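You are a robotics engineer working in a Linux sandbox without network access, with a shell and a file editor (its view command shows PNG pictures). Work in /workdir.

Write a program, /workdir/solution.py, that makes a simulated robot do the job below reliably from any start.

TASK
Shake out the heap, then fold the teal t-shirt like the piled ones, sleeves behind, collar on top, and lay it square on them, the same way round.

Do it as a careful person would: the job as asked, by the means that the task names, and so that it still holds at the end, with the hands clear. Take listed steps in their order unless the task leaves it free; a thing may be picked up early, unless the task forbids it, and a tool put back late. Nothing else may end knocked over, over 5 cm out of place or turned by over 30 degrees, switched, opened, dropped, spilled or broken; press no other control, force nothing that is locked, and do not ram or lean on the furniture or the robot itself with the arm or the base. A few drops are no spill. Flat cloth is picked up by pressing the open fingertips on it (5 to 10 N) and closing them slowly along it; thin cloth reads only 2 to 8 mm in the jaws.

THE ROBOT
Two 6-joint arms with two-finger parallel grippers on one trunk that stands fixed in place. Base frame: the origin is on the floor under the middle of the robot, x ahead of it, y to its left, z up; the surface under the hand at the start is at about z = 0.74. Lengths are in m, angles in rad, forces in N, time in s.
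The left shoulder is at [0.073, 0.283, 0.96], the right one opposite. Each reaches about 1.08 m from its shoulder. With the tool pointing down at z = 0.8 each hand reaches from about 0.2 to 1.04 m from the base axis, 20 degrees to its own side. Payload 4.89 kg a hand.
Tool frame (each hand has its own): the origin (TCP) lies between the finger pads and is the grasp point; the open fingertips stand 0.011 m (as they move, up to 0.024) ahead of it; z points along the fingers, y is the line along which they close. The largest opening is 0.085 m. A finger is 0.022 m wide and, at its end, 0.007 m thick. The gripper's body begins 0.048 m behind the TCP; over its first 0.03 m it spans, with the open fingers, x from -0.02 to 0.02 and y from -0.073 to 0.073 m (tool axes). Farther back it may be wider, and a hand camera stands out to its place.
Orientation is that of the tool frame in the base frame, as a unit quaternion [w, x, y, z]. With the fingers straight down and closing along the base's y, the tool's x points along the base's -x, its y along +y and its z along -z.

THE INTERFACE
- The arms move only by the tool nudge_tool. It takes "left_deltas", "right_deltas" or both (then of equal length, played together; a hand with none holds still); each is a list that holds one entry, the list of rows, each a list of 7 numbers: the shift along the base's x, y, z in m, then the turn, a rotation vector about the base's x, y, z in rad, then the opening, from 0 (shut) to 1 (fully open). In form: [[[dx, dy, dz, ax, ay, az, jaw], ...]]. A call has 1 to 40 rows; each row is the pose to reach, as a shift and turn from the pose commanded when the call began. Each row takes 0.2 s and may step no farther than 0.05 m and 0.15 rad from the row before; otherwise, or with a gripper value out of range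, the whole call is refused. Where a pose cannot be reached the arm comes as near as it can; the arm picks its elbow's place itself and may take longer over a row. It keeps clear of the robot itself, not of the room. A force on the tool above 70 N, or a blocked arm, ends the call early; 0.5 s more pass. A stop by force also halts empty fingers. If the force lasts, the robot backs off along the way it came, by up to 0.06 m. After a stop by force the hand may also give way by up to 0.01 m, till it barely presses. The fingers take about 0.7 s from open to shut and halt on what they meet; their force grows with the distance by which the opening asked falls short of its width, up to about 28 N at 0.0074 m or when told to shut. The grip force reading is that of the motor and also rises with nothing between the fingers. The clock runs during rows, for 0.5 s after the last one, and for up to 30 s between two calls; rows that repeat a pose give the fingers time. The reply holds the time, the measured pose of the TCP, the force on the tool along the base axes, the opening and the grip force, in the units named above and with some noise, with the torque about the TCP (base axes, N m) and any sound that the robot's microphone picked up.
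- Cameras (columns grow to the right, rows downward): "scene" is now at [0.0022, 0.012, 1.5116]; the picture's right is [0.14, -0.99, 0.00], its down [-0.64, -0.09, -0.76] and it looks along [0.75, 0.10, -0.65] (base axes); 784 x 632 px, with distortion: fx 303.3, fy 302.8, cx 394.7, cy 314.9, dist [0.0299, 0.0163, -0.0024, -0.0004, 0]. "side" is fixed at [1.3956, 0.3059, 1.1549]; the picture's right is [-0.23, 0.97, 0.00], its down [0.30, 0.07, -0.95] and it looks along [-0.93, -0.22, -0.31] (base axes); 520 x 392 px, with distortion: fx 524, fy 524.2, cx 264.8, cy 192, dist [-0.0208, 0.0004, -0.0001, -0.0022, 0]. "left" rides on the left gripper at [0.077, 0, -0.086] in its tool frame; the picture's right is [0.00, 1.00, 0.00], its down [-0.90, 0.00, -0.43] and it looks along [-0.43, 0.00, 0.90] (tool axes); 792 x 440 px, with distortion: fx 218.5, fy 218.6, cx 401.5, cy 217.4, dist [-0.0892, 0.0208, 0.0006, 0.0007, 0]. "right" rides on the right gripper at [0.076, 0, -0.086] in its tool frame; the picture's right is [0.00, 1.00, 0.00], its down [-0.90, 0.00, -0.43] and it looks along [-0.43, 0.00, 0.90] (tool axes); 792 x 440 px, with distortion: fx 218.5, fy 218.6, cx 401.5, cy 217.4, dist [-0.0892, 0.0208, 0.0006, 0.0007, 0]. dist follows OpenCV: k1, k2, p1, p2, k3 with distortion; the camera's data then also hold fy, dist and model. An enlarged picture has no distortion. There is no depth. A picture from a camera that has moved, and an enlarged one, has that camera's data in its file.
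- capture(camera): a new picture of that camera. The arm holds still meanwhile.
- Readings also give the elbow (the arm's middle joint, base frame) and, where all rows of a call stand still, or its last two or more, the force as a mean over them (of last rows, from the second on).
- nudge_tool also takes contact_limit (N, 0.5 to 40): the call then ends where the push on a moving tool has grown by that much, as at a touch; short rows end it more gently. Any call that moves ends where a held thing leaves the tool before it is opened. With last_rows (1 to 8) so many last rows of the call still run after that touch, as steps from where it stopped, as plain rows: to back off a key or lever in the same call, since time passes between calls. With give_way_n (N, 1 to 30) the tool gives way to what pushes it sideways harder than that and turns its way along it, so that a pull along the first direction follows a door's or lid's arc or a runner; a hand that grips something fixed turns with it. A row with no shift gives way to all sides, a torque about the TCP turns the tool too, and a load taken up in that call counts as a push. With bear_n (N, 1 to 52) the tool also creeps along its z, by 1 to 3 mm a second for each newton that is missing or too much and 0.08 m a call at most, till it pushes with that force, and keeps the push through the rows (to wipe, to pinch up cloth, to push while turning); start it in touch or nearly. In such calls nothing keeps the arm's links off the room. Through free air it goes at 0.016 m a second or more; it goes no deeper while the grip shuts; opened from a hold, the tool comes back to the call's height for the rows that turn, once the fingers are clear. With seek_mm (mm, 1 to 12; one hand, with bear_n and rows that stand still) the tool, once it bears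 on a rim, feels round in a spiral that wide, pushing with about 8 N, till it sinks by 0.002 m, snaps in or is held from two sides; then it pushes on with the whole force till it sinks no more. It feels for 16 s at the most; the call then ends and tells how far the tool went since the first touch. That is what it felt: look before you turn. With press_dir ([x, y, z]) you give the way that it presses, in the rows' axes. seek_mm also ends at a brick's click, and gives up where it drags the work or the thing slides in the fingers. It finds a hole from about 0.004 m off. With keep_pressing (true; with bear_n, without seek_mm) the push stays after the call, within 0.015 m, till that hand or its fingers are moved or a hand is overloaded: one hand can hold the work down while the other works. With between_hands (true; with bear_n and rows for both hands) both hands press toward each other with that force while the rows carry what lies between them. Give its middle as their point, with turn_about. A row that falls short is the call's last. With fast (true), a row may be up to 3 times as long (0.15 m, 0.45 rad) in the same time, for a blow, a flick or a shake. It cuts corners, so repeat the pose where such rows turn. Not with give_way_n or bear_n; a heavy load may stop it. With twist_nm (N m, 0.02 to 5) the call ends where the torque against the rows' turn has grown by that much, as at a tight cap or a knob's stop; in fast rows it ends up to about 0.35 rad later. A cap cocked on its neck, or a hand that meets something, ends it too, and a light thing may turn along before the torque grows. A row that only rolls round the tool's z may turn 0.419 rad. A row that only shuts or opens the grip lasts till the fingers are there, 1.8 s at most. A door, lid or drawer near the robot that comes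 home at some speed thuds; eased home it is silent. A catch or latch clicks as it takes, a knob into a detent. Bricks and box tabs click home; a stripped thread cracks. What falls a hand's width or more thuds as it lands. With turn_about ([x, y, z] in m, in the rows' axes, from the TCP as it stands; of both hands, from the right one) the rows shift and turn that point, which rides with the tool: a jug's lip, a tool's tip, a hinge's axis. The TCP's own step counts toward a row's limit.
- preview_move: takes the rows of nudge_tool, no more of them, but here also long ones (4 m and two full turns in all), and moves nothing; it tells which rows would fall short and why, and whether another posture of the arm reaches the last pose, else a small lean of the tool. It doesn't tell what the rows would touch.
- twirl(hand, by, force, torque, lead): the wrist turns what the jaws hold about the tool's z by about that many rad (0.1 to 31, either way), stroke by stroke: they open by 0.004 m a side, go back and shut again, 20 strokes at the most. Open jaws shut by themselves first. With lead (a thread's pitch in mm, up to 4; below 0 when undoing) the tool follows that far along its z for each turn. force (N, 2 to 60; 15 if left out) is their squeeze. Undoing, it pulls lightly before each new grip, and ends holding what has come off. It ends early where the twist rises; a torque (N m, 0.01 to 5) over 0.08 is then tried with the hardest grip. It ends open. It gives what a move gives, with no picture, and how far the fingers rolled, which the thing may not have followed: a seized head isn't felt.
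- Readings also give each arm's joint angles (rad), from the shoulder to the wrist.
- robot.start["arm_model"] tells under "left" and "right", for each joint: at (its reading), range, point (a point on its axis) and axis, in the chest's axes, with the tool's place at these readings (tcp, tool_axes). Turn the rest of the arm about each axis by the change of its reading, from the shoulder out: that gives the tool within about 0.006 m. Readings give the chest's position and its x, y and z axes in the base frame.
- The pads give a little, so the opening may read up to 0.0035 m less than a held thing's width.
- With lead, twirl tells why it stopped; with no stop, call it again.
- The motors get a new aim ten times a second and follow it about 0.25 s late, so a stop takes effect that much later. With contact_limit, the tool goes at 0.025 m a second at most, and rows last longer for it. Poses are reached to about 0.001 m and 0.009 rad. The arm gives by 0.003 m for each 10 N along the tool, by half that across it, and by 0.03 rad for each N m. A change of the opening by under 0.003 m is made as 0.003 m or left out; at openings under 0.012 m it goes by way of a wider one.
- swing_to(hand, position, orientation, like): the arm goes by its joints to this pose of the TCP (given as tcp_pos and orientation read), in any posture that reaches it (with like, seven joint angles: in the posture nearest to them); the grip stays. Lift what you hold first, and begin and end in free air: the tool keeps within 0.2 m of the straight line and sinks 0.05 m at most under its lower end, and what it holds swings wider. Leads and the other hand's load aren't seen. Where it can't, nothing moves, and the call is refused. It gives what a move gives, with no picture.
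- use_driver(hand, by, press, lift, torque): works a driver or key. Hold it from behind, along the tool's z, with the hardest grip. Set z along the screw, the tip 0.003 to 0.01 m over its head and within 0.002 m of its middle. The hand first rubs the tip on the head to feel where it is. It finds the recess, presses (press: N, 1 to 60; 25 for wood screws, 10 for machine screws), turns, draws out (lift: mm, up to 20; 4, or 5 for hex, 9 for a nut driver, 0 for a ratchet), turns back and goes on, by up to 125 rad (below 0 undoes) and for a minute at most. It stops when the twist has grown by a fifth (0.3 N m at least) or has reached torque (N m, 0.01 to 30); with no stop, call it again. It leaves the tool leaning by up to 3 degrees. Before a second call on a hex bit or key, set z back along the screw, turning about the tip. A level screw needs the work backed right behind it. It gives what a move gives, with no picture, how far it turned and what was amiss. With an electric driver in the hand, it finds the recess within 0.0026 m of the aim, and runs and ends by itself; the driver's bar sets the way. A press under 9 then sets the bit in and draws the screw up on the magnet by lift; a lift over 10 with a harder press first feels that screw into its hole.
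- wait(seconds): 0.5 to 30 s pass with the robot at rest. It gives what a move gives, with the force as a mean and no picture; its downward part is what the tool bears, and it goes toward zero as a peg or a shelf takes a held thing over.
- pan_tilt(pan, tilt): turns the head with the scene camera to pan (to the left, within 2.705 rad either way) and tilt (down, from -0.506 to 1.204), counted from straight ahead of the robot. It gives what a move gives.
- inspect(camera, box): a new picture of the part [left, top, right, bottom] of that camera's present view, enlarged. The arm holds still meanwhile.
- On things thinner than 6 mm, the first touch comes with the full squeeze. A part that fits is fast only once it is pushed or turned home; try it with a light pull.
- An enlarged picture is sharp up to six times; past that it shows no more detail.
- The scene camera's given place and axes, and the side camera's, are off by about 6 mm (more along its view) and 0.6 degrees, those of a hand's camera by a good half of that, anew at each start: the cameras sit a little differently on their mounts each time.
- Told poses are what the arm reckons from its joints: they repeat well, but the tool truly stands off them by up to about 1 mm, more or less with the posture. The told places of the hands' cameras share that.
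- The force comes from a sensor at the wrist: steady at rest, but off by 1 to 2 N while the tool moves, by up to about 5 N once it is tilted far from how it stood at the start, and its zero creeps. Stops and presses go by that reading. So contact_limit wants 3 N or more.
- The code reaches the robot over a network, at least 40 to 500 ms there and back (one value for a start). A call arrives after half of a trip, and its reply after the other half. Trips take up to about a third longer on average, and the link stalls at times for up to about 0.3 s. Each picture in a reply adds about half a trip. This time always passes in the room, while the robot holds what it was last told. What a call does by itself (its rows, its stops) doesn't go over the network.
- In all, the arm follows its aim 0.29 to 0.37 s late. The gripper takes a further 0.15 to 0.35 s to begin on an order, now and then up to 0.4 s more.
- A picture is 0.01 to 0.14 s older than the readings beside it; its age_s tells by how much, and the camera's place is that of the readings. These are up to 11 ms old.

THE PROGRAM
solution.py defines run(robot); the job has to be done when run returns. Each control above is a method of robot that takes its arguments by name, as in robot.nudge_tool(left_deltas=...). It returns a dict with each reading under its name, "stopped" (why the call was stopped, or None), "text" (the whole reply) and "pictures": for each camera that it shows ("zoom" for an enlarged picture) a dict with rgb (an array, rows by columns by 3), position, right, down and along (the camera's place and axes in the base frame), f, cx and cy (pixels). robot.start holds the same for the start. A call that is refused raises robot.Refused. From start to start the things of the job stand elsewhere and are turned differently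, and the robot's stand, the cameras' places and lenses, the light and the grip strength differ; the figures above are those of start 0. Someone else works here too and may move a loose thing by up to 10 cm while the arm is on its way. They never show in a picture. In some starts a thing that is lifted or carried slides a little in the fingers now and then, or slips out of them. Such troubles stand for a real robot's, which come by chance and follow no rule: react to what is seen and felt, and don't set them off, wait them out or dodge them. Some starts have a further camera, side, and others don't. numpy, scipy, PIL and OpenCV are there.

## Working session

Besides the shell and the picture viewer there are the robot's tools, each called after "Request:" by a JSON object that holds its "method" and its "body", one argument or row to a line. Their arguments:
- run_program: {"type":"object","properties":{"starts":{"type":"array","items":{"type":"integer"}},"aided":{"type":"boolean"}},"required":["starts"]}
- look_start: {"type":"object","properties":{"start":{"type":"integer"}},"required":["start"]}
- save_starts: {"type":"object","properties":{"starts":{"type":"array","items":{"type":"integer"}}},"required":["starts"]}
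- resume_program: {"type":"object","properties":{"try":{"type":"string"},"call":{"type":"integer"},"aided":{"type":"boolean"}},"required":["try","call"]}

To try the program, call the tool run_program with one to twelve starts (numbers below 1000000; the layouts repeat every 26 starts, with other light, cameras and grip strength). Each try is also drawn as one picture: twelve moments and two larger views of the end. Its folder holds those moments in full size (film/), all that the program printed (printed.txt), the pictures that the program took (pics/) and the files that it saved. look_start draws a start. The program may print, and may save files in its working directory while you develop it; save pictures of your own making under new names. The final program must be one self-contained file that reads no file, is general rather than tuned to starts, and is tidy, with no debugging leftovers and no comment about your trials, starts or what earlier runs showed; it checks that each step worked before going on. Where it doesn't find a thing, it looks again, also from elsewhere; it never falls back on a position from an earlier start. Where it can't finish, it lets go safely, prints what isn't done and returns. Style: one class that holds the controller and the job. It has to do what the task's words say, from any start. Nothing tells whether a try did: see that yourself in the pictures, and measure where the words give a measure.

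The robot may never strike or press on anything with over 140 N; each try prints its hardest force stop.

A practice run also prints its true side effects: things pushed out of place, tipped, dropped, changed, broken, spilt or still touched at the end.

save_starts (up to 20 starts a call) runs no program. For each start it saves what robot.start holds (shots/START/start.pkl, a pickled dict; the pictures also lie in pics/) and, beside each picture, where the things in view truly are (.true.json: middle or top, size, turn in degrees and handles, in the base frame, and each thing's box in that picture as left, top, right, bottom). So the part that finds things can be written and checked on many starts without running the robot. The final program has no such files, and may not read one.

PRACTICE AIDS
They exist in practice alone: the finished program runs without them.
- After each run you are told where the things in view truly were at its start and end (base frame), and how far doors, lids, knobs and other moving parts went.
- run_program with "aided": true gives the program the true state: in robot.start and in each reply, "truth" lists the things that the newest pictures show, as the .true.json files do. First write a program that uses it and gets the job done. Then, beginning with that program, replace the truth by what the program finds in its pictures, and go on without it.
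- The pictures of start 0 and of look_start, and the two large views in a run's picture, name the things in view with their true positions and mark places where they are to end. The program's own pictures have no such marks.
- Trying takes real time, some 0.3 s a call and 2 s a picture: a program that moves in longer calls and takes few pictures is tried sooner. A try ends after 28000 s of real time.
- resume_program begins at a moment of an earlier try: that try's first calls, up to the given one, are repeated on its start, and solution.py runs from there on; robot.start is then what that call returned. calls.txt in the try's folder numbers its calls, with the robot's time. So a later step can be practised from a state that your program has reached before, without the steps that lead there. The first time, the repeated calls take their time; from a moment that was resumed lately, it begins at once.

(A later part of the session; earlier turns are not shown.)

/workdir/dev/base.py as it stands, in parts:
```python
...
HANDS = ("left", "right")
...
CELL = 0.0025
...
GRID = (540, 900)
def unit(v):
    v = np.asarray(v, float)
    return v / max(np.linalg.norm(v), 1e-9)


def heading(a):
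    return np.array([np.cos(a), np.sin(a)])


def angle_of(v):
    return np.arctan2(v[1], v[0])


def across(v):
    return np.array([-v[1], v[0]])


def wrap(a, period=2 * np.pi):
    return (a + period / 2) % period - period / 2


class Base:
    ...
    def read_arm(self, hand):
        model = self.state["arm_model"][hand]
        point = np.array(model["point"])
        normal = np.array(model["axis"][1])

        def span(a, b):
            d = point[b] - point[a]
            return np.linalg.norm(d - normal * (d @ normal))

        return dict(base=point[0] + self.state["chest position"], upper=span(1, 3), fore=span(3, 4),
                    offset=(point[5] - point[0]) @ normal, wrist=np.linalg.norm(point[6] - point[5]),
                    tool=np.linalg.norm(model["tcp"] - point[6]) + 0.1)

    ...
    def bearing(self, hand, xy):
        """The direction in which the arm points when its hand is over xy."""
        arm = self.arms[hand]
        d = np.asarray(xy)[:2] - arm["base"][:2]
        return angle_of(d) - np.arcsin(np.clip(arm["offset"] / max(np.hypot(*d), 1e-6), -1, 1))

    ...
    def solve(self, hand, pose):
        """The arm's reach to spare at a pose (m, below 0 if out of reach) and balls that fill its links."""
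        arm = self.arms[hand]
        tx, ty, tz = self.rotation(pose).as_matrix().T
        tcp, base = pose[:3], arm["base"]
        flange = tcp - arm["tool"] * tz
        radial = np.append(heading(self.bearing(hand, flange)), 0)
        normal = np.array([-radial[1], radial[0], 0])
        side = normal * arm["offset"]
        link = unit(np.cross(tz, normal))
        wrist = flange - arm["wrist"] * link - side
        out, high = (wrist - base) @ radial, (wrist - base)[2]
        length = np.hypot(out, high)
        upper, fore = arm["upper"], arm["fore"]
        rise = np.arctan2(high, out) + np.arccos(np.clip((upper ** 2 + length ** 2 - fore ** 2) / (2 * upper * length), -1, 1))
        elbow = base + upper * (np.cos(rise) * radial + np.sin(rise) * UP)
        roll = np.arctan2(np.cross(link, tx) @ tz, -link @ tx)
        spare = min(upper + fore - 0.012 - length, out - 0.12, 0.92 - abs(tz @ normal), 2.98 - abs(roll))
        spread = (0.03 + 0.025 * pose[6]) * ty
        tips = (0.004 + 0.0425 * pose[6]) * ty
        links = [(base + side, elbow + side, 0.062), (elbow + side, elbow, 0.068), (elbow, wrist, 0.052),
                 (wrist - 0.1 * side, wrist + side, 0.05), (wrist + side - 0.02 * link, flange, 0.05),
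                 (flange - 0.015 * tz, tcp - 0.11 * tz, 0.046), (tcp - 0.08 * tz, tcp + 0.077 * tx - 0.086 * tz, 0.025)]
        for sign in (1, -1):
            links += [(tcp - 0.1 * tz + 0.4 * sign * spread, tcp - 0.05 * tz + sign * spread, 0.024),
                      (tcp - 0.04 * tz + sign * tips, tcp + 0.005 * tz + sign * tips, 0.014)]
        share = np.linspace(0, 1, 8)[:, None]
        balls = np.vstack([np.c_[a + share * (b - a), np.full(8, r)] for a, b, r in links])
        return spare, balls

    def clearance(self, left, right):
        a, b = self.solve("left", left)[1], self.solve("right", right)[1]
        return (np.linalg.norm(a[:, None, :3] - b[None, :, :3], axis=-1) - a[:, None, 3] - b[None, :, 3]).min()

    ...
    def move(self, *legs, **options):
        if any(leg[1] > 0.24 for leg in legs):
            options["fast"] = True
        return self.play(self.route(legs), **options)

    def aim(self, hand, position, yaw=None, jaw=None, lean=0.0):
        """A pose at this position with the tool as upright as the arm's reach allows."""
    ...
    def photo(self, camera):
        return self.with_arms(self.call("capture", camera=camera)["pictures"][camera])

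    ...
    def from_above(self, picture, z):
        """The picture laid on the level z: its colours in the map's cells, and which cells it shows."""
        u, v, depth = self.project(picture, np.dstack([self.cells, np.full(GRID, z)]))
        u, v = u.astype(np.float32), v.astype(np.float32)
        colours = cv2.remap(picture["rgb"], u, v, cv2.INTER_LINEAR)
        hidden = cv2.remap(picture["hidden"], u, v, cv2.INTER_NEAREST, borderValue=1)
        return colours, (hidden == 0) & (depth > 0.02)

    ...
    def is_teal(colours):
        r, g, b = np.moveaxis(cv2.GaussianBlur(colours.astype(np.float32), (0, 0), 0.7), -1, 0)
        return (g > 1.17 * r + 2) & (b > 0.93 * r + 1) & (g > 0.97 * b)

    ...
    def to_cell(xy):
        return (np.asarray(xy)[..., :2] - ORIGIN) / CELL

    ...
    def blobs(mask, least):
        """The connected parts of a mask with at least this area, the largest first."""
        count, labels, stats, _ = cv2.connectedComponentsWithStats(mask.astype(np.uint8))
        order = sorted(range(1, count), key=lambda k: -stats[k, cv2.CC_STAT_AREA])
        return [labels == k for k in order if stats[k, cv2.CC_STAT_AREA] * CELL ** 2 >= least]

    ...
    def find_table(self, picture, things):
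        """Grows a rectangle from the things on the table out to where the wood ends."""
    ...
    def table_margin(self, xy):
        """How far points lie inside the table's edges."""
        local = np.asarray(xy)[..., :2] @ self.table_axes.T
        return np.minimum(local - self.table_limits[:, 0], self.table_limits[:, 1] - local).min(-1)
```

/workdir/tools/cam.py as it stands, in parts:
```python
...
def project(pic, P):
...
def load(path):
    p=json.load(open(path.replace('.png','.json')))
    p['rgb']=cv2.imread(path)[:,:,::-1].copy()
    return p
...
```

View /workdir/view/a.png

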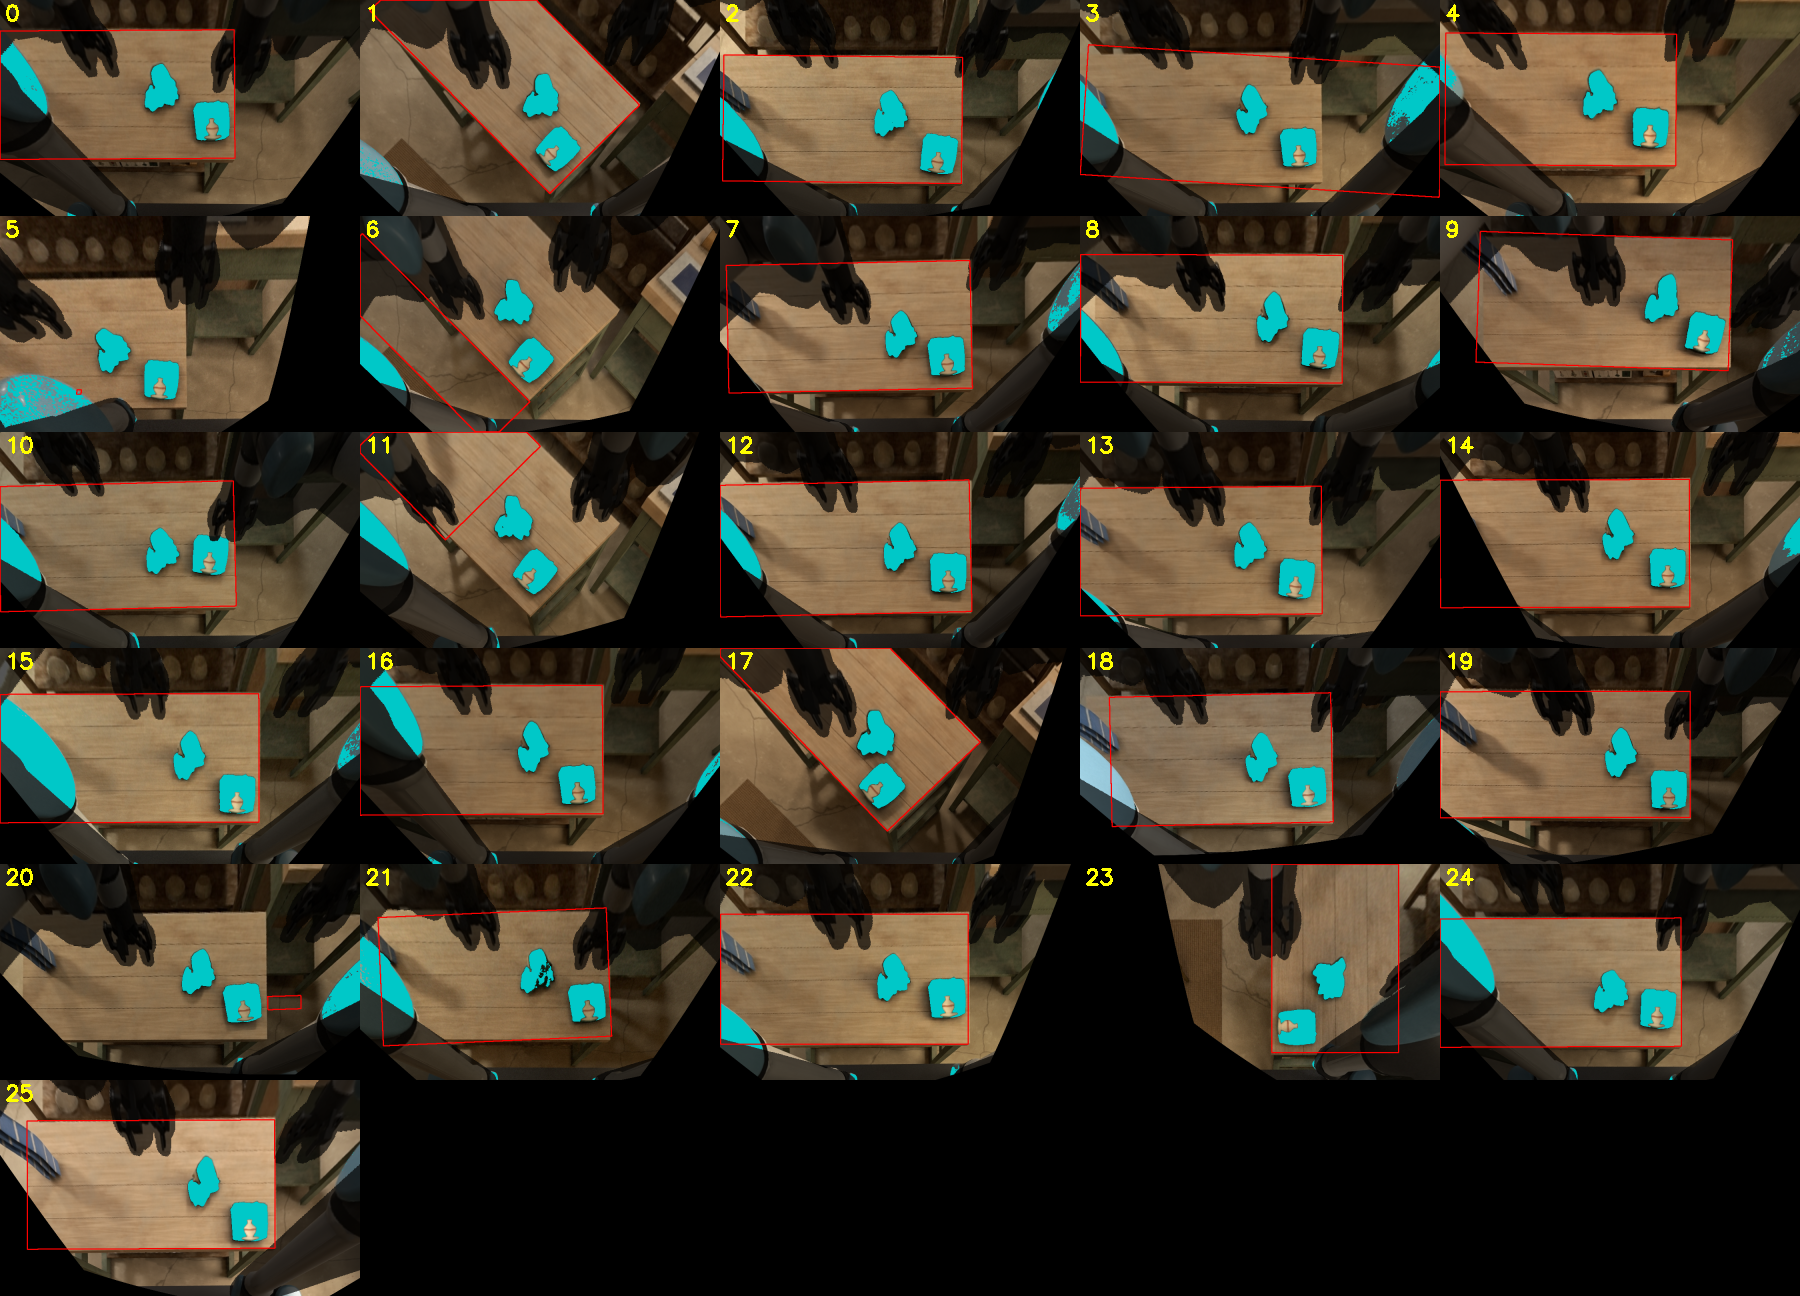

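View /workdir/view/b.png

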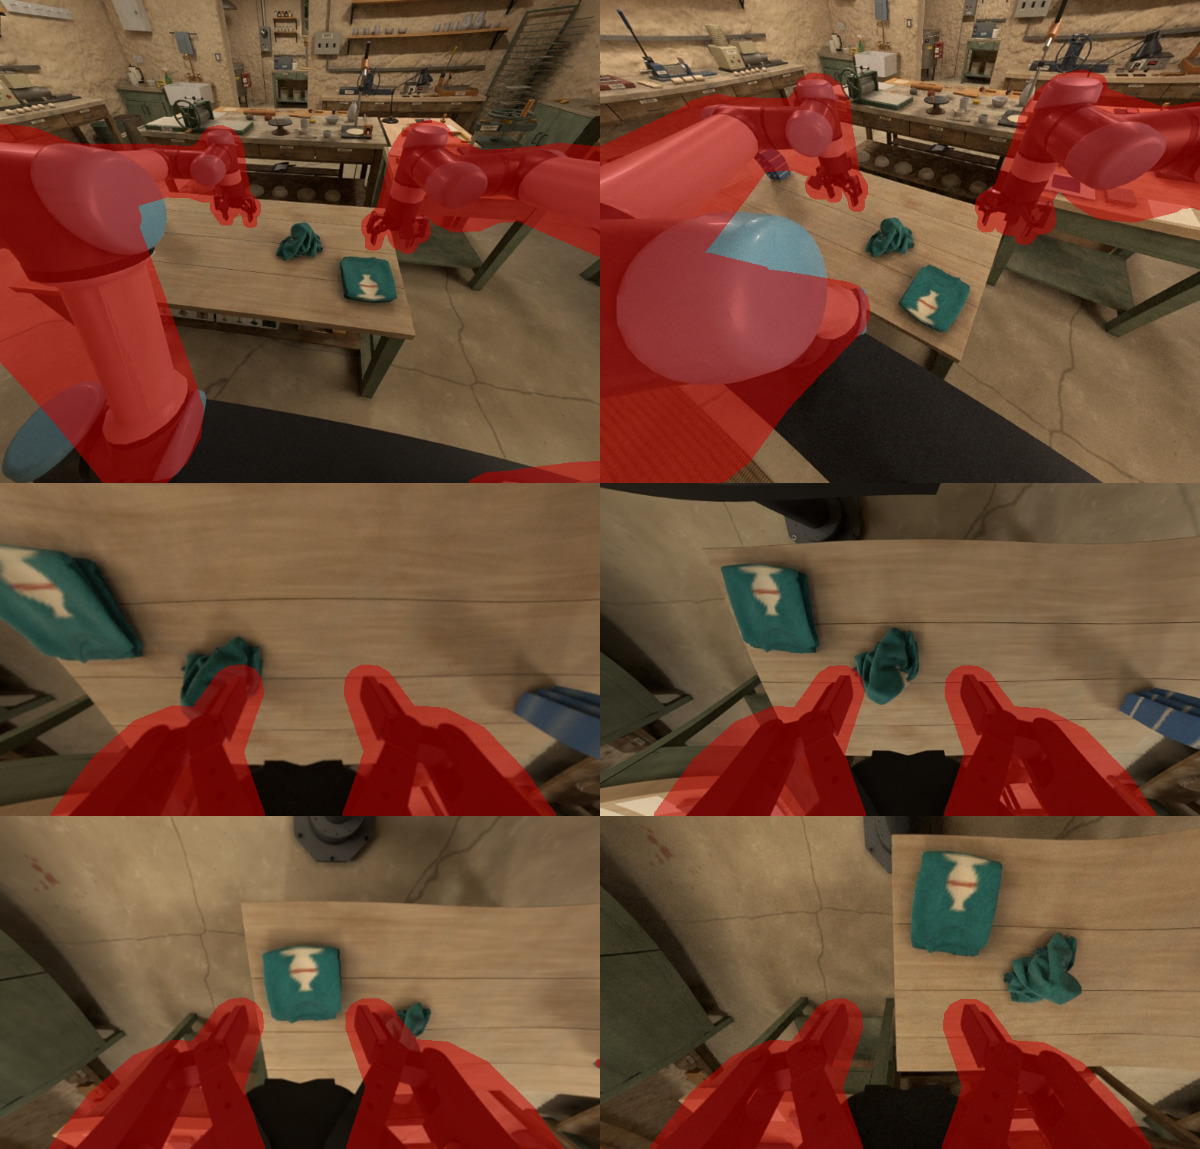

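```bash
cd /workdir; python3 - <<'E'
s=open('dev/base.py').read()
s=s.replace("""wrist=np.linalg.norm(point[6] - point[5]),
                    tool=np.linalg.norm(model["tcp"] - point[6]) + 0.1)""","""wrist=abs((point[6] - point[5]) @ model["axis"][5]),
                    tool=abs((model["tcp"] - point[5]) @ model["axis"][6]))""")
s=s.replace("links = [(base + side, elbow + side, 0.062), (elbow + side, elbow, 0.068), (elbow, wrist, 0.052),","links = [(base + side, elbow + side, 0.062), (elbow + 1.25 * side, elbow, 0.07), (base, base + 1.25 * side, 0.07),\n                 (elbow, wrist, 0.052),")
s=s.replace("(flange - 0.015 * tz, tcp - 0.11 * tz, 0.046),","(flange - 0.015 * tz, tcp - 0.088 * tz, 0.044),")
s=s.replace("return (g > 1.17 * r + 2) & (b > 0.93 * r + 1) & (g > 0.97 * b)","return (g > 1.15 * r + 1) & (b > 0.9 * r + 1) & (g > 0.97 * b)")
s+='''
    # ------------------------------------------------------------------ look

    def lookout(self, hand, spot, height=0.4):
        """A pose from which the hand's camera looks down on a spot."""
        base = self.arms[hand]["base"][:2]
        for back in np.arange(0, 0.8, 0.02):
            xy = spot + unit(base - spot) * back
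            lean = unit(spot - xy) * min(0.7, 0.8 * np.arctan2(back, height))
            pose = np.array([*xy, self.table_z + height, self.bearing(hand, xy), *lean, 1.0])
            if self.solve(hand, pose)[0] > 0.01:
                break
        return pose

    def look(self, spot, hands=HANDS, before=(), apart=0.17, height=0.4):
        """Brings the hands over a spot and maps the cloth from their cameras and the head's."""
        side = across(unit(spot))
        while True:
            poses = {h: self.pose(h) for h in HANDS}
            for h in hands:
                poses[h] = self.lookout(h, spot + side * (len(hands) - 1) * (apart if h == "left" else -apart), height)
            if len(hands) == 1 or self.clearance(**poses) > 0.04 or apart > 0.5:
                break
            apart += 0.03
        self.move(*before, ({h: poses[h] for h in hands}, 0.6))
        self.pictures = {c: self.photo(c) for c in (*hands, "scene")}
        return self.chart(self.table_z + 0.004)

    def chart(self, z):
        """Where the newest pictures show teal cloth and where its print, on the level z."""
        shown, bare, motif = (np.zeros(GRID, bool) for _ in range(3))
        self.mosaic = np.zeros((*GRID, 3), np.uint8); best = np.full(GRID, 9.0)
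        for camera, picture in self.pictures.items():
            colours, seen = self.from_above(picture, z)
            teal = self.is_teal(colours)
            cream = self.is_print(colours, seen, teal)
            if camera == "scene":
                seen &= ~shown
            bare |= seen & ~teal & ~cream & (colours.max(-1) > 35)
            motif |= seen & cream
            shown |= seen
            d = np.linalg.norm(self.cells - picture["position"][:2], axis=-1); take = seen & (d < best)
            self.mosaic[take] = colours[take]; best[take] = d[take]
        cloth = ndimage.binary_opening(shown & ~bare, iterations=1)
        self.shown = shown
        return cloth, motif & cloth

    @staticmethod
    def is_print(colours, seen, teal):
        """The print is lighter and yellower than the wood round the cloth, or red."""
        smooth = cv2.GaussianBlur(colours.astype(np.float32), (0, 0), 0.8) + 2
        r, g, b = np.moveaxis(smooth, -1, 0)
        solid = cv2.morphologyEx((teal & seen).astype(np.uint8), cv2.MORPH_OPEN, np.ones((7, 7), np.uint8))
        gap = cv2.distanceTransform(1 - solid, cv2.DIST_L2, 3) * CELL
        ring = seen & (gap > 0.05) & (gap < 0.12)
        if ring.sum() < 200:
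            return np.zeros(GRID, bool)
        wood = np.median(smooth[ring], axis=0)
        pale = (g / r > 1.045 * wood[1] / wood[0]) & (g > 0.8 * wood[1])
        red = g / r < 0.8 * wood[1] / wood[0]
        found = (pale | red) & (gap < 0.06) & ~teal
        core = cv2.morphologyEx(found.astype(np.uint8), cv2.MORPH_OPEN, np.ones((4, 4), np.uint8))
        return cv2.dilate(core, np.ones((3, 3), np.uint8)) > 0

    # ----------------------------------------------------------------- pinch

    @staticmethod
    def tip_length(pose):
        """How far the fingertips stand below the TCP."""
        tilt = np.hypot(*pose[4:6])
        return (0.024 - 0.013 * pose[6] ** 2.4) * np.cos(tilt) + 0.011 * np.sin(tilt)

    def pinch_pose(self, hand, xy, closing, slack=0.3, jaw=0.55):
        """A pose that sets both fingertips on the table round xy, closing about along a direction; and its cost."""
        ahead = self.bearing(hand, xy)
        options = []
        for twist in np.linspace(-slack, slack, 2 * int(slack / 0.15) + 1):
            yaw = ahead + wrap(closing + twist - np.pi / 2 - ahead, np.pi)
            for tilt in np.arange(0, 0.56, 0.05):
                pose = np.array([*xy, 0, yaw, *(heading(yaw) * tilt), jaw])
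                pose[:2] -= heading(yaw) * (0.022 * np.sin(tilt) - min(0.011, tilt * 0.05))
                pose[2] = self.table_z + self.tip_length(pose)
                if self.solve(hand, pose + [0, 0, 0.05, 0, 0, 0, 0])[0] > 0:
                    options.append((0.3 * abs(twist) + tilt + 0.05 * abs(yaw - ahead), pose))
                    break
        return min(options, key=lambda o: o[0], default=(np.inf, None))

    @staticmethod
    def raised(pose, by, jaw=None):
        return np.array([pose[0], pose[1], pose[2] + by, *pose[3:6], pose[6] if jaw is None else jaw])

    def pinch(self, poses, force=7.0, rows=6, before=()):
        """Presses the open fingertips on the cloth and closes them slowly along it."""
        self.move(*before, ({h: self.raised(p, 0.07) for h, p in poses.items()}, 0.6, 2),
                  ({h: self.raised(p, 0.02) for h, p in poses.items()}, 0.25),
                  ({h: self.raised(p, 0.004) for h, p in poses.items()}, 0.1))
        here = {h: self.pose(h) for h in poses}
        self.move((here, 0.1, 3), ({h: self.raised(p, 0, 0) for h, p in here.items()}, 0.1, rows), ({}, 0.1, 2), bear_n=force)
        return {h: self.state[h + "_grip_width"] for h in poses}
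'''
open('dev/base.py','w').write(s)
E
cat > dev/dbg.py <<'E'
import time, json, pickle, sys
from base import *
class Dbg:
    """Development logging."""
    def call(self,name,**k):
        t=time.time(); r=super().call(name,**k)
        self.ncall=getattr(self,'ncall',0)+1
        if r.get('truth'): self.truth=r['truth']
        if 'left_tcp_pos' in r:
            n=len((k.get('left_deltas') or k.get('right_deltas') or [[]])[0])
            opt={a:b for a,b in k.items() if 'deltas' not in a}
            print(f"  [{self.ncall}] {name} n={n} {opt} real {time.time()-t:.0f} clock {r['clock']}",r['stopped'] or '',' | '.join(f"{h[0]} {np.round(r[h+'_tcp_pos'],3).tolist()} w{r[h+'_grip_width']} F{r[h+'_contact_force']}" for h in HANDS),flush=True)
            for l in r['text'].split('\n'):
                if not any(l.startswith(x) for x in('left_','right_','clock','chest','head','left joints','right joints')): print('      !',l[:250])
        return r
    def shirt_truth(self):
        for t in getattr(self,'truth',None) or self.robot.start.get('truth',[]):
            if t['name']=='teal t-shirt': return t
    def show(self,name,mask=None,pts=(),motif=None,lines=()):
        im=self.mosaic.copy()
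        for m,c in((mask,(255,255,0)),(motif,(255,0,255))):
            if m is not None: cv2.drawContours(im,cv2.findContours(m.astype(np.uint8),cv2.RETR_LIST,cv2.CHAIN_APPROX_NONE)[0],-1,c,1)
        px=lambda p:tuple(int(round(v)) for v in self.to_cell(np.array(p))[::-1])
        t=self.shirt_truth()
        if t:
            for p,c in zip(t['own_corners']+[t['neck']],[(255,0,0),(255,120,0),(0,0,255),(0,160,255),(255,255,255)]): cv2.circle(im,px(p),4,c,-1)
            print('   truth',name,'open',t['lies_open'],t['own_corners'],t['neck'],'top',t['top_z'])
        for p in pts: cv2.drawMarker(im,px(p),(0,255,0),cv2.MARKER_CROSS,10,2)
        for l in lines: cv2.polylines(im,[np.array([px(p) for p in l])],True,(255,80,80),1)
        self.nshow=getattr(self,'nshow',0)+1
        cv2.imwrite(f'd{self.nshow:02d}_{name}.png',im[::-1,::-1,::-1])
        pickle.dump(dict(pictures={c:{k:v for k,v in p.items()} for c,p in self.pictures.items()},truth=getattr(self,'truth',None),state={k:v for k,v in self.state.items() if k!='pictures'}),open(f'd{self.nshow:02d}_{name}.pkl','wb'))
def which_start(robot):
    p=np.array(robot.start['left_tcp_pos'][:2]+robot.start['right_tcp_pos'][:2])
    d=[]
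    for s in range(26):
        q=pickle.load(open(f'/workdir/shots/{s}/start.pkl','rb')); d.append(np.linalg.norm(p-np.array(q['left_tcp_pos'][:2]+q['right_tcp_pos'][:2])))
    return int(np.argmin(d))
E
cat > solution.py <<'E'
import sys; sys.path.insert(0,'/workdir/dev')
from dbg import *
class X(Dbg,Base):
    def shirt(self,cloth):
        m=cloth&~self.pile_zone&(self.table_margin(self.cells)>0.005)
        m=ndimage.binary_closing(m,iterations=3)
        return ndimage.binary_fill_holes(self.blobs(m,0.005)[0])
    def shake(self,poses,amp=0.09,n=2):
        legs=[]
        for _ in range(n): legs+=[({h:self.raised(p,-amp) for h,p in poses.items()},0.7),(poses,0.7)]
        return legs
    def tip(self,mask,frm,inset=0.025):
        P=self.cells[mask]; d=np.linalg.norm(P-frm,axis=1); t=P[np.argmax(d)]
        return self.inset(mask,t,inset)
    def inset(self,mask,t,inset=0.025):
        P=self.cells[mask]
        u=unit(P[np.linalg.norm(P-t,axis=1)<0.06].mean(0)-t)
        return t+u*inset,u
    def line(self,h,a,b,height,release):
        z=self.table_z; yaw=self.pose(h)[3]
        up=self.raised(self.pose(h),0.12); up=self.aim(h,up[:3],yaw)
        top=self.aim(h,[*a,z+height],lean=0.3)
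        mid=self.aim(h,[*(a+(b-a)*0.75),z+0.12]); end=self.aim(h,[*b,z+0.04])
        legs=[({h:up},0.3),({h:top},0.5),*self.shake({h:top}),({},0.5,2)]
        self.move(*legs); self.photo('scene')
        self.move(({h:mid},0.45),({h:end},0.3))
        if release: self.move(({h:self.raised(end,0.005,1)},0.1,3),({h:self.raised(end,0.12,1)},0.5))
    def pair(self,mid,z,sep,turn=0):
        return {h:self.aim(h,[*(mid+s*sep/2*across(heading(turn))),z],self.hold_yaw[h]+turn) for h,s in zip(HANDS,(1,-1))}
    def spread(self,y,hang,extra,fling):
        z=self.table_z; P={h:self.pose(h) for h in HANDS}; d=P['left'][:2]-P['right'][:2]; sep=np.linalg.norm(d)
        self.hold_yaw={h:wrap(P[h][3]-(angle_of(d)-np.pi/2),2*np.pi) for h in HANDS}
        for h in HANDS:
            if abs(self.hold_yaw[h])>1.8: self.hold_yaw[h]=np.clip(self.hold_yaw[h],-1.8,1.8)
        near=self.table_limits[0,0]+0.1
        far=min(near+0.5,0.88)
        start=np.array([far-0.25 if fling else far,y])
        self.move(({h:self.aim(h,self.raised(p,0.12)[:3],p[3]) for h,p in P.items()},0.3),(self.pair(start,z+hang+0.05,sep-0.01),0.45))
        self.move((self.pair(start,z+hang+0.05,sep+extra),0.1),contact_limit=4.0)
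        sep=np.linalg.norm(self.pose('left')[:2]-self.pose('right')[:2])-0.012
        print('separation',sep)
        top=self.pair(start,z+hang+0.05,sep)
        self.move((top,0.2),*self.shake(top,n=3),({},0.5,2)); self.photo('scene')
        if fling:
            self.move((self.pair(np.array([far+0.04,y]),z+hang+0.03,sep),0.74),(self.pair(np.array([near+0.12,y]),z+0.12,sep),0.74),(self.pair(np.array([near,y]),z+0.04,sep),0.35))
        else:
            self.move((self.pair(np.array([near+0.1,y]),z+0.1,sep),0.45),(self.pair(np.array([near,y]),z+0.04,sep),0.3))
        P={h:self.pose(h) for h in HANDS}
        self.move(({h:self.raised(p,0.005,0.8) for h,p in P.items()},0.1,3),({h:self.raised(p,0.12,0.8) for h,p in P.items()},0.5))
    def go(self,s):
        T={}
        for t in self.robot.start['truth']: T.setdefault(t['name'],t)
        heap=np.array(T['teal t-shirt']['centre'][:2]); pile=np.array(T['folded teal t-shirt']['centre'][:2])
        self.pile_zone=np.abs(self.cells-pile).max(-1)<0.16
        cloth,motif=self.look((heap+pile)/2,apart=0.2)
        col,seen=self.from_above(self.pictures['scene'],0.74)
        things=np.any(self.blobs(ndimage.binary_fill_holes(self.is_teal(col)&seen&(np.linalg.norm(self.cells-(heap+pile)/2,axis=-1)<0.45)),0.01)[:2],0)
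        self.find_table(self.pictures['scene'],things); print(self.table_axes,self.table_limits)
        self.show('start',cloth,motif=motif)
        y=max(pile[1]+0.5,0.1); near=self.table_limits[0,0]; x=near+0.3
        mid=np.array([x,y])
        fling=s%2==0; along=(s//2)%2==0; jaw=[0.55,0.4,0.7][s%3]
        print('start',s,'fling',fling,'along',along,'jaw',jaw)
        # 1 heap with the right hand
        h='right'; g=self.aim(h,[*heap,0.80],jaw=1)
        self.move(({h:self.raised(g,0.12),'left':self.lookout('left',mid+[0,0.45])},0.6),({h:g},0.3),({h:self.raised(g,0,0)},0.1,3),({},0.1,2))
        self.line(h,mid+[-0.03,0.05],mid+[0.05,-0.3],0.45,True)
        frm=self.pose(h)[:2]
        cloth,motif=self.look(mid+[0,-0.1]); m=self.shirt(cloth); p,u=self.tip(m,frm); self.show('line1',m,[p],motif)
        h='left'; c,g=self.pinch_pose(h,p,angle_of(u)+(0 if along else np.pi/2),1.5,jaw)
        print('pinch',g,self.pinch({h:g},before=[({'right':self.lookout('right',mid+[-0.1,-0.6])},0.6)]))
        self.line(h,mid+[0,-0.28],mid+[0,0.42],0.68,False)
        frm=self.pose(h)[:2]
        cloth,motif=self.look(mid+[0,-0.15],hands=('right',)); m=self.shirt(cloth); p,u=self.tip(m,frm); self.show('line2',m,[p],motif)
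        h='right'; c,g=self.pinch_pose(h,p,angle_of(u)+(0 if along else np.pi/2),1.5,jaw)
        print('pinch',g,self.pinch({h:g}))
        self.spread(y+0.03,0.42,0.12,fling)
        cloth,motif=self.look(np.array([near+0.3,y+0.03])); m=self.shirt(cloth); self.show('diag',m,[],motif)
        C=np.array(self.shirt_truth()['own_corners'])[:,:2]
        tips=sorted([self.inset(m,c) for c in C[2:]],key=lambda t:-t[0][1])
        G={h:self.pinch_pose(h,p,angle_of(u)+(0 if along else np.pi/2),1.5,jaw)[1] for h,(p,u) in zip(HANDS,tips)}
        print('clear',G,self.clearance(**G))
        print('pinch',self.pinch(G))
        self.spread(y+0.03,0.5,0.25,fling)
        cloth,motif=self.look(np.array([near+0.33,y+0.03])); m=self.shirt(cloth); self.show('flat',m,[],motif)
def run(robot):
    X(robot).go(which_start(robot))
E
python3 tools/t_table.py | cut -c1-200 | head -28
```

```text
{'left': {'base': array([0.06, 0.42, 0.96]), 'upper': np.float64(0.4250330352687496), 'fore': np.float64(0.3920776558031161), 'offset': np.float64(-0.13397886999999997), 'wrist': np.float64(0.09995078
  3.99999067e-06 -3.99999067e-03  1.00000000e+00] [0.19039415 0.43281786 1.3643342  0.07      ] [0.191, 0.4259, 1.364]
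0 2 0.1 [[0.457, 1.257], [-0.319, 1.146]] [0.8  1.46] 0.5
1 2 44.6 [[0.144, 1.749], [-0.983, -0.193]] [1.6  0.79] 0.34
2 2 -0.5 [[0.301, 1.096], [-0.359, 1.156]] [0.8  1.52] 0.34
3 2 0.7 [[0.311, 1.116], [-0.368, 1.142]] [0.8  1.51] 0.35
4 2 -0.4 [[0.412, 1.237], [-0.323, 1.157]] [0.82 1.48] 0.35
5 2 -1.0 [[0.282, 1.042], [-0.0, 1.165]] [0.76 1.16] 0.41
6 2 44.5 [[0.276, 1.836], [-0.939, -0.149]] [1.56 0.79] 0.35
7 2 1.2 [[0.363, 1.163], [-0.438, 1.087]] [0.8  1.52] 0.33
8 2 -1.6 [[0.401, 1.211], [-0.475, 0.99]] [0.81 1.46] 0.35
9 2 -1.9 [[0.502, 1.317], [-0.632, 0.943]] [0.82 1.58] 0.35
10 2 0.6 [[0.349, 1.134], [-0.329, 1.141]] [0.79 1.47] 0.35
11 2 -44.4 [[0.158, 0.953], [0.272, 1.832]] [0.8  1.56] 0.33
12 2 0.4 [[0.318, 1.133], [-0.424, 1.146]] [0.82 1.57] 0.35
13 2 0.5 [[0.308, 1.108], [-0.37, 1.145]] [0.8  1.52] 0.34
14 2 0.1 [[0.352, 1.152], [-0.414, 1.146]] [0.8  1.56] 0.43
15 2 0.1 [[0.359, 1.159], [-0.471, 1.099]] [0.8  1.57] 0.4
16 2 -0.1 [[0.411, 1.216], [-0.372, 1.148]] [0.81 1.52] 0.41
17 2 43.8 [[0.291, 1.836], [-0.94, -0.13]] [1.55 0.81] 0.37
18 2 1.2 [[0.352, 1.162], [-0.442, 1.088]] [0.81 1.53] 0.36
19 2 0.1 [[0.389, 1.189], [-0.417, 1.133]] [0.8  1.55] 0.38
20 2 0.2 [[0.353, 1.138], [-0.515, 1.0]] [0.78 1.52] 0.38
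21 2 0.7 [[0.356, 1.161], [-0.422, 1.143]] [0.8  1.57] 0.35
22 2 0.6 [[0.324, 1.139], [-0.415, 1.145]] [0.82 1.56] 0.34
23 2 -0.0 [[0.269, 1.449], [-0.849, -0.049]] [1.18 0.8 ] 0.36
24 2 -0.3 [[0.309, 1.104], [-0.357, 1.153]] [0.8  1.51] 0.38
25 2 0.1 [[0.394, 1.199], [-0.573, 0.977]] [0.8  1.55] 0.32
```

```bash
cd /workdir; cat > tools/mock.py <<'E'
import sys,pickle,json,os,importlib.util,numpy as np,cv2
from scipy.spatial.transform import Rotation as Rot
sys.path.insert(0,'/workdir/tools')
from cam import project
class Mock:
    class Refused(Exception): pass
    def __init__(s,n):
        s.start=pickle.load(open(f'/workdir/shots/{n}/start.pkl','rb'))
        s.start['truth']=json.load(open(f'/workdir/shots/{n}/pics/000_scene.true.json'))['things']
        s.st={k:v for k,v in s.start.items() if k not in('pictures','arm_model')}; s.st['text']=''
    def R(s,h): w,x,y,z=s.st[h+'_orientation']; return Rot.from_quat([x,y,z,w])
    def nudge_tool(s,fast=False,**k):
        s.st=dict(s.st); n=set()
        if fast and ('bear_n' in k or 'give_way_n' in k): raise s.Refused('fast+bear')
        for h in('left','right'):
            if h+'_deltas' not in k: continue
            rows=np.array(k[h+'_deltas'][0]); n.add(len(rows)); assert 1<=len(rows)<=40
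            d=np.diff(np.vstack([np.zeros(7),rows]),axis=0); f=3 if fast else 1
            if np.linalg.norm(d[:,:3],axis=1).max()>0.05*f or np.linalg.norm(d[:,3:6],axis=1).max()>0.15*f: raise s.Refused(f'step {d}')
            s.st[h+'_tcp_pos']=(np.array(s.st[h+'_tcp_pos'])+rows[-1,:3]).tolist()
            x,y,z,w=(Rot.from_rotvec(rows[-1,3:6])*s.R(h)).as_quat(); s.st[h+'_orientation']=[w,x,y,z]
            s.st[h+'_grip_width']=max(0.004,0.085*rows[-1,6])
        assert len(n)==1
        s.st['clock']=round(s.st['clock']+0.2*n.pop()+0.8,1); return s.st
    def wait(s,seconds): return s.st
    def pan_tilt(s,pan,tilt): return s.st
    def capture(s,camera):
        sc=s.start['pictures']['scene']; p=dict(s.start['pictures'][camera]); s.st['clock']+=0.3
        if camera in('left','right'):
            R=s.R(camera); p['position']=np.array(s.st[camera+'_tcp_pos'])+R.apply([0.077,0,-0.086]); p['right']=R.apply([0,1,0]); p['down']=R.apply([-0.903,0,-0.43]); p['along']=R.apply([-0.43,0,0.903]); p['dist']=np.zeros(5)
            v,u=np.mgrid[:440,:792]; ray=p['along']+((u-p['cx'])/p['f'])[...,None]*p['right']+((v-p['cy'])/p['f'])[...,None]*p['down']
            P=p['position']+ray*((0.74-p['position'][2])/np.minimum(ray[...,2],-1e-3))[...,None]
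            uv=project(sc,P).astype(np.float32); p['rgb']=cv2.remap(sc['rgb'],uv[...,0],uv[...,1],cv2.INTER_LINEAR)
        return dict(pictures={camera:p},text='',stopped=None,truth=s.start['truth'])
if __name__=='__main__':
    os.makedirs('/tmp/mock',exist_ok=True); os.chdir('/tmp/mock')
    sp=importlib.util.spec_from_file_location('solution','/workdir/solution.py'); m=importlib.util.module_from_spec(sp); sp.loader.exec_module(m)
    for n in sys.argv[1:]: m.run(Mock(int(n)))
E
python3 tools/mock.py 2 2>&1 | cut -c1-220
```

```text
  [1] nudge_tool n=2 {'fast': True} real 0 clock 1.2  l [0.609, 0.136, 1.14] w0.085 F[0.0, 0.0, 0.0] | r [0.567, -0.262, 1.14] w0.085 F[0.0, 0.0, 0.0]
      ! 
[[ 0.99992234 -0.01246128]
 [ 0.01246128  0.99992234]] [[ 0.30139837  1.09639837]
 [-0.35619866  1.15880134]]
   truth start open 0.18 [[0.626, 0.106, 0.742], [0.708, 0.112, 0.741], [0.703, -0.013, 0.741], [0.658, 0.17, 0.743]] [0.786, 0.019, 0.742] top 0.869
start 2 fling True along False jaw 0.7
  [5] nudge_tool n=13 {'fast': True} real 0 clock 5.5  l [0.601, 0.737, 1.14] w0.085 F[0.0, 0.0, 0.0] | r [0.704, 0.087, 0.8] w0.004 F[0.0, 0.0, 0.0]
      ! 
  [6] nudge_tool n=12 {'fast': True} real 0 clock 8.7  l [0.601, 0.737, 1.14] w0.085 F[0.0, 0.0, 0.0] | r [0.571, 0.337, 1.19] w0.004 F[0.0, 0.0, 0.0]
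      ! 
  [8] nudge_tool n=8 {'fast': True} real 0 clock 11.4  l [0.601, 0.737, 1.14] w0.085 F[0.0, 0.0, 0.0] | r [0.651, -0.013, 0.78] w0.004 F[0.0, 0.0, 0.0]
      ! 
  [9] nudge_tool n=5 {'fast': True} real 0 clock 13.2  l [0.601, 0.737, 1.14] w0.085 F[0.0, 0.0, 0.0] | r [0.651, -0.013, 0.9] w0.085 F[0.0, 0.0, 0.0]
      ! 
  [10] nudge_tool n=4 {'fast': True} real 0 clock 14.8  l [0.551, 0.349, 1.14] w0.085 F[0.0, 0.0, 0.0] | r [0.652, 0.025, 1.14] w0.085 F[0.0, 0.0, 0.0]
      ! 
   truth line1 open 0.18 [[0.626, 0.106, 0.742], [0.708, 0.112, 0.741], [0.703, -0.013, 0.741], [0.658, 0.17, 0.743]] [0.786, 0.019, 0.742] top 0.869
  [14] nudge_tool n=13 {'fast': True} real 0 clock 19.1  l [0.415, 1.117, 0.762] w0.0595 F[0.0, 0.0, 0.0] | r [0.501, -0.313, 1.14] w0.085 F[0.0, 0.0, 0.0]
      ! 
  [15] nudge_tool n=11 {'bear_n': 7.0} real 0 clock 22.1  l [0.415, 1.117, 0.762] w0.004 F[0.0, 0.0, 0.0] | r [0.501, -0.313, 1.14] w0.085 F[0.0, 0.0, 0.0]
      ! 
pinch [ 0.41472636  1.11696963  0.75847695  1.97040126 -0.          0.
  0.7       ] {'left': 0.004}
  [16] nudge_tool n=21 {'fast': True} real 0 clock 27.1  l [0.601, 0.007, 1.42] w0.004 F[0.0, 0.0, 0.0] | r [0.501, -0.313, 1.14] w0.085 F[0.0, 0.0, 0.0]
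      ! 
  [18] nudge_tool n=13 {'fast': True} real 0 clock 30.8  l [0.601, 0.707, 0.78] w0.004 F[0.0, 0.0, 0.0] | r [0.501, -0.313, 1.14] w0.085 F[0.0, 0.0, 0.0]
      ! 
  [19] nudge_tool n=4 {'fast': True} real 0 clock 32.4  l [0.601, 0.707, 0.78] w0.004 F[0.0, 0.0, 0.0] | r [0.601, 0.137, 1.14] w0.085 F[0.0, 0.0, 0.0]
      ! 
   truth line2 open 0.18 [[0.626, 0.106, 0.742], [0.708, 0.112, 0.741], [0.703, -0.013, 0.741], [0.658, 0.17, 0.743]] [0.786, 0.019, 0.742] top 0.869
Traceback (most recent call last):
  File "/workdir/tools/mock.py", line 38, in <module>
    for n in sys.argv[1:]: m.run(Mock(int(n)))
                           ~~~~~^^^^^^^^^^^^^^
  File "/workdir/solution.py", line 87, in run
    X(robot).go(which_start(robot))
    ~~~~~~~~~~~^^^^^^^^^^^^^^^^^^^^
  File "/workdir/solution.py", line 76, in go
    print('pinch',g,self.pinch({h:g}))
                    ~~~~~~~~~~^^^^^^^
  File "/workdir/dev/base.py", line 381, in pinch
    self.move(*before, ({h: self.raised(p, 0.07) for h, p in poses.items()}, 0.6, 2),
                            ~~~~~~~~~~~^^^^^^^^^
  File "/workdir/dev/base.py", line 377, in raised
    return np.array([pose[0], pose[1], pose[2] + by, *pose[3:6], pose[6] if jaw is None else jaw])
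                     ~~~~^^^
TypeError: 'NoneType' object is not subscriptable
```

```bash
cd /workdir; python3 - <<'E'
s=open('dev/base.py').read()
s=s.replace("shown, bare, motif = (np.zeros(GRID, bool) for _ in range(3))","shown, bare, motif, cloth = (np.zeros(GRID, bool) for _ in range(4))")
s=s.replace("            motif |= seen & cream\n","            motif |= seen & cream\n            cloth |= seen & (teal | cream)\n")
s=s.replace("cloth = ndimage.binary_opening(shown & ~bare, iterations=1)","cloth = ndimage.binary_opening(cloth & ~bare, iterations=1)")
open('dev/base.py','w').write(s)
s=open('solution.py').read()
s=s.replace("(self.table_margin(self.cells)>0.005)","(self.table_margin(self.cells)>0.005)&(self.cells[...,1]<0.85)")
open('solution.py','w').write(s)
E
python3 tools/mock.py 19 2>&1 | grep -v '!' | cut -c1-200 | tail -32
```

```text
pinch [ 0.94712811  0.02220338  0.76480145 -0.04627267  0.29967888 -0.01387685
  0.4       ] {'left': 0.004}
  [16] nudge_tool n=14 {'fast': True} real 0 clock 25.1  l [0.688, -0.051, 1.42] w0.004 F[0.0, 0.0, 0.0] | r [0.588, -0.371, 1.14] w0.085 F[0.0, 0.0, 0.0]
  [18] nudge_tool n=13 {'fast': True} real 0 clock 28.8  l [0.688, 0.649, 0.78] w0.004 F[0.0, 0.0, 0.0] | r [0.588, -0.371, 1.14] w0.085 F[0.0, 0.0, 0.0]
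  [19] nudge_tool n=4 {'fast': True} real 0 clock 30.4  l [0.688, 0.649, 0.78] w0.004 F[0.0, 0.0, 0.0] | r [0.673, 0.067, 1.14] w0.085 F[0.0, 0.0, 0.0]
   truth line2 open 0.18 [[0.696, 0.019, 0.742], [0.771, 0.051, 0.741], [0.808, -0.068, 0.741], [0.704, 0.089, 0.743]] [0.875, -0.01, 0.742] top 0.869
  [22] nudge_tool n=6 {'fast': True} real 0 clock 33.0  l [0.688, 0.649, 0.78] w0.004 F[0.0, 0.0, 0.0] | r [0.787, -0.056, 0.767] w0.034 F[0.0, 0.0, 0.0]
  [23] nudge_tool n=11 {'bear_n': 7.0} real 0 clock 36.0  l [0.688, 0.649, 0.78] w0.004 F[0.0, 0.0, 0.0] | r [0.787, -0.056, 0.767] w0.004 F[0.0, 0.0, 0.0]
pinch [ 0.78748802 -0.05550755  0.76255826  1.77264335 -0.          0.
  0.4       ] {'right': 0.004}
  [24] nudge_tool n=7 {'fast': True} real 0 clock 38.2  l [0.88, 0.61, 1.21] w0.004 F[0.0, 0.0, 0.0] | r [0.88, -0.092, 1.21] w0.004 F[0.0, 0.0, 0.0]
  [25] nudge_tool n=4 {'contact_limit': 4.0} real 0 clock 39.8  l [0.88, 0.675, 1.21] w0.004 F[0.0, 0.0, 0.0] | r [0.88, -0.157, 1.21] w0.004 F[0.0, 0.0, 0.0]
separation 0.8194535330258812
  [26] nudge_tool n=9 {'fast': True} real 0 clock 42.4  l [0.88, 0.669, 1.21] w0.004 F[0.0, 0.0, 0.0] | r [0.88, -0.151, 1.21] w0.004 F[0.0, 0.0, 0.0]
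  [28] nudge_tool n=8 {'fast': True} real 0 clock 45.1  l [0.488, 0.669, 0.78] w0.004 F[0.0, 0.0, 0.0] | r [0.488, -0.151, 0.78] w0.004 F[0.0, 0.0, 0.0]
  [29] nudge_tool n=5 {'fast': True} real 0 clock 46.9  l [0.488, 0.669, 0.9] w0.068 F[0.0, 0.0, 0.0] | r [0.488, -0.151, 0.9] w0.068 F[0.0, 0.0, 0.0]
  [30] nudge_tool n=4 {'fast': True} real 0 clock 48.5  l [0.628, 0.418, 1.14] w0.085 F[0.0, 0.0, 0.0] | r [0.7, 0.064, 1.14] w0.085 F[0.0, 0.0, 0.0]
   truth diag open 0.18 [[0.696, 0.019, 0.742], [0.771, 0.051, 0.741], [0.808, -0.068, 0.741], [0.704, 0.089, 0.743]] [0.875, -0.01, 0.742] top 0.869
clear {'left': array([ 0.71247827,  0.06548152,  0.76255826, -1.2248037 ,  0.        ,
       -0.        ,  0.4       ]), 'right': array([ 0.80075604, -0.0440725 ,  0.76255826,  1.86477072, -0.        ,
        0.        ,  0.4       ])} 0.031133207079220793
  [34] nudge_tool n=7 {'fast': True} real 0 clock 51.6  l [0.712, 0.065, 0.767] w0.034 F[0.0, 0.0, 0.0] | r [0.801, -0.044, 0.767] w0.034 F[0.0, 0.0, 0.0]
  [35] nudge_tool n=11 {'bear_n': 7.0} real 0 clock 54.6  l [0.712, 0.065, 0.767] w0.004 F[0.0, 0.0, 0.0] | r [0.801, -0.044, 0.767] w0.004 F[0.0, 0.0, 0.0]
pinch {'left': 0.004, 'right': 0.004}
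  [36] nudge_tool n=8 {'fast': True} real 0 clock 57.0  l [0.88, 0.324, 1.29] w0.004 F[0.0, 0.0, 0.0] | r [0.88, 0.194, 1.29] w0.004 F[0.0, 0.0, 0.0]
  [37] nudge_tool n=7 {'contact_limit': 4.0} real 0 clock 59.2  l [0.88, 0.454, 1.29] w0.004 F[0.0, 0.0, 0.0] | r [0.88, 0.064, 1.29] w0.004 F[0.0, 0.0, 0.0]
separation 0.37869487970799665
  [38] nudge_tool n=9 {'fast': True} real 0 clock 61.8  l [0.88, 0.448, 1.29] w0.004 F[0.0, 0.0, 0.0] | r [0.88, 0.07, 1.29] w0.004 F[0.0, 0.0, 0.0]
  [40] nudge_tool n=8 {'fast': True} real 0 clock 64.5  l [0.488, 0.448, 0.78] w0.004 F[0.0, 0.0, 0.0] | r [0.488, 0.07, 0.78] w0.004 F[0.0, 0.0, 0.0]
  [41] nudge_tool n=5 {'fast': True} real 0 clock 66.3  l [0.488, 0.448, 0.9] w0.068 F[0.0, 0.0, 0.0] | r [0.488, 0.07, 0.9] w0.068 F[0.0, 0.0, 0.0]
  [42] nudge_tool n=6 {'fast': True} real 0 clock 68.3  l [0.661, 0.419, 1.14] w0.085 F[0.0, 0.0, 0.0] | r [0.711, 0.052, 1.14] w0.085 F[0.0, 0.0, 0.0]
   truth flat open 0.18 [[0.696, 0.019, 0.742], [0.771, 0.051, 0.741], [0.808, -0.068, 0.741], [0.704, 0.089, 0.743]] [0.875, -0.01, 0.742] top 0.869
```

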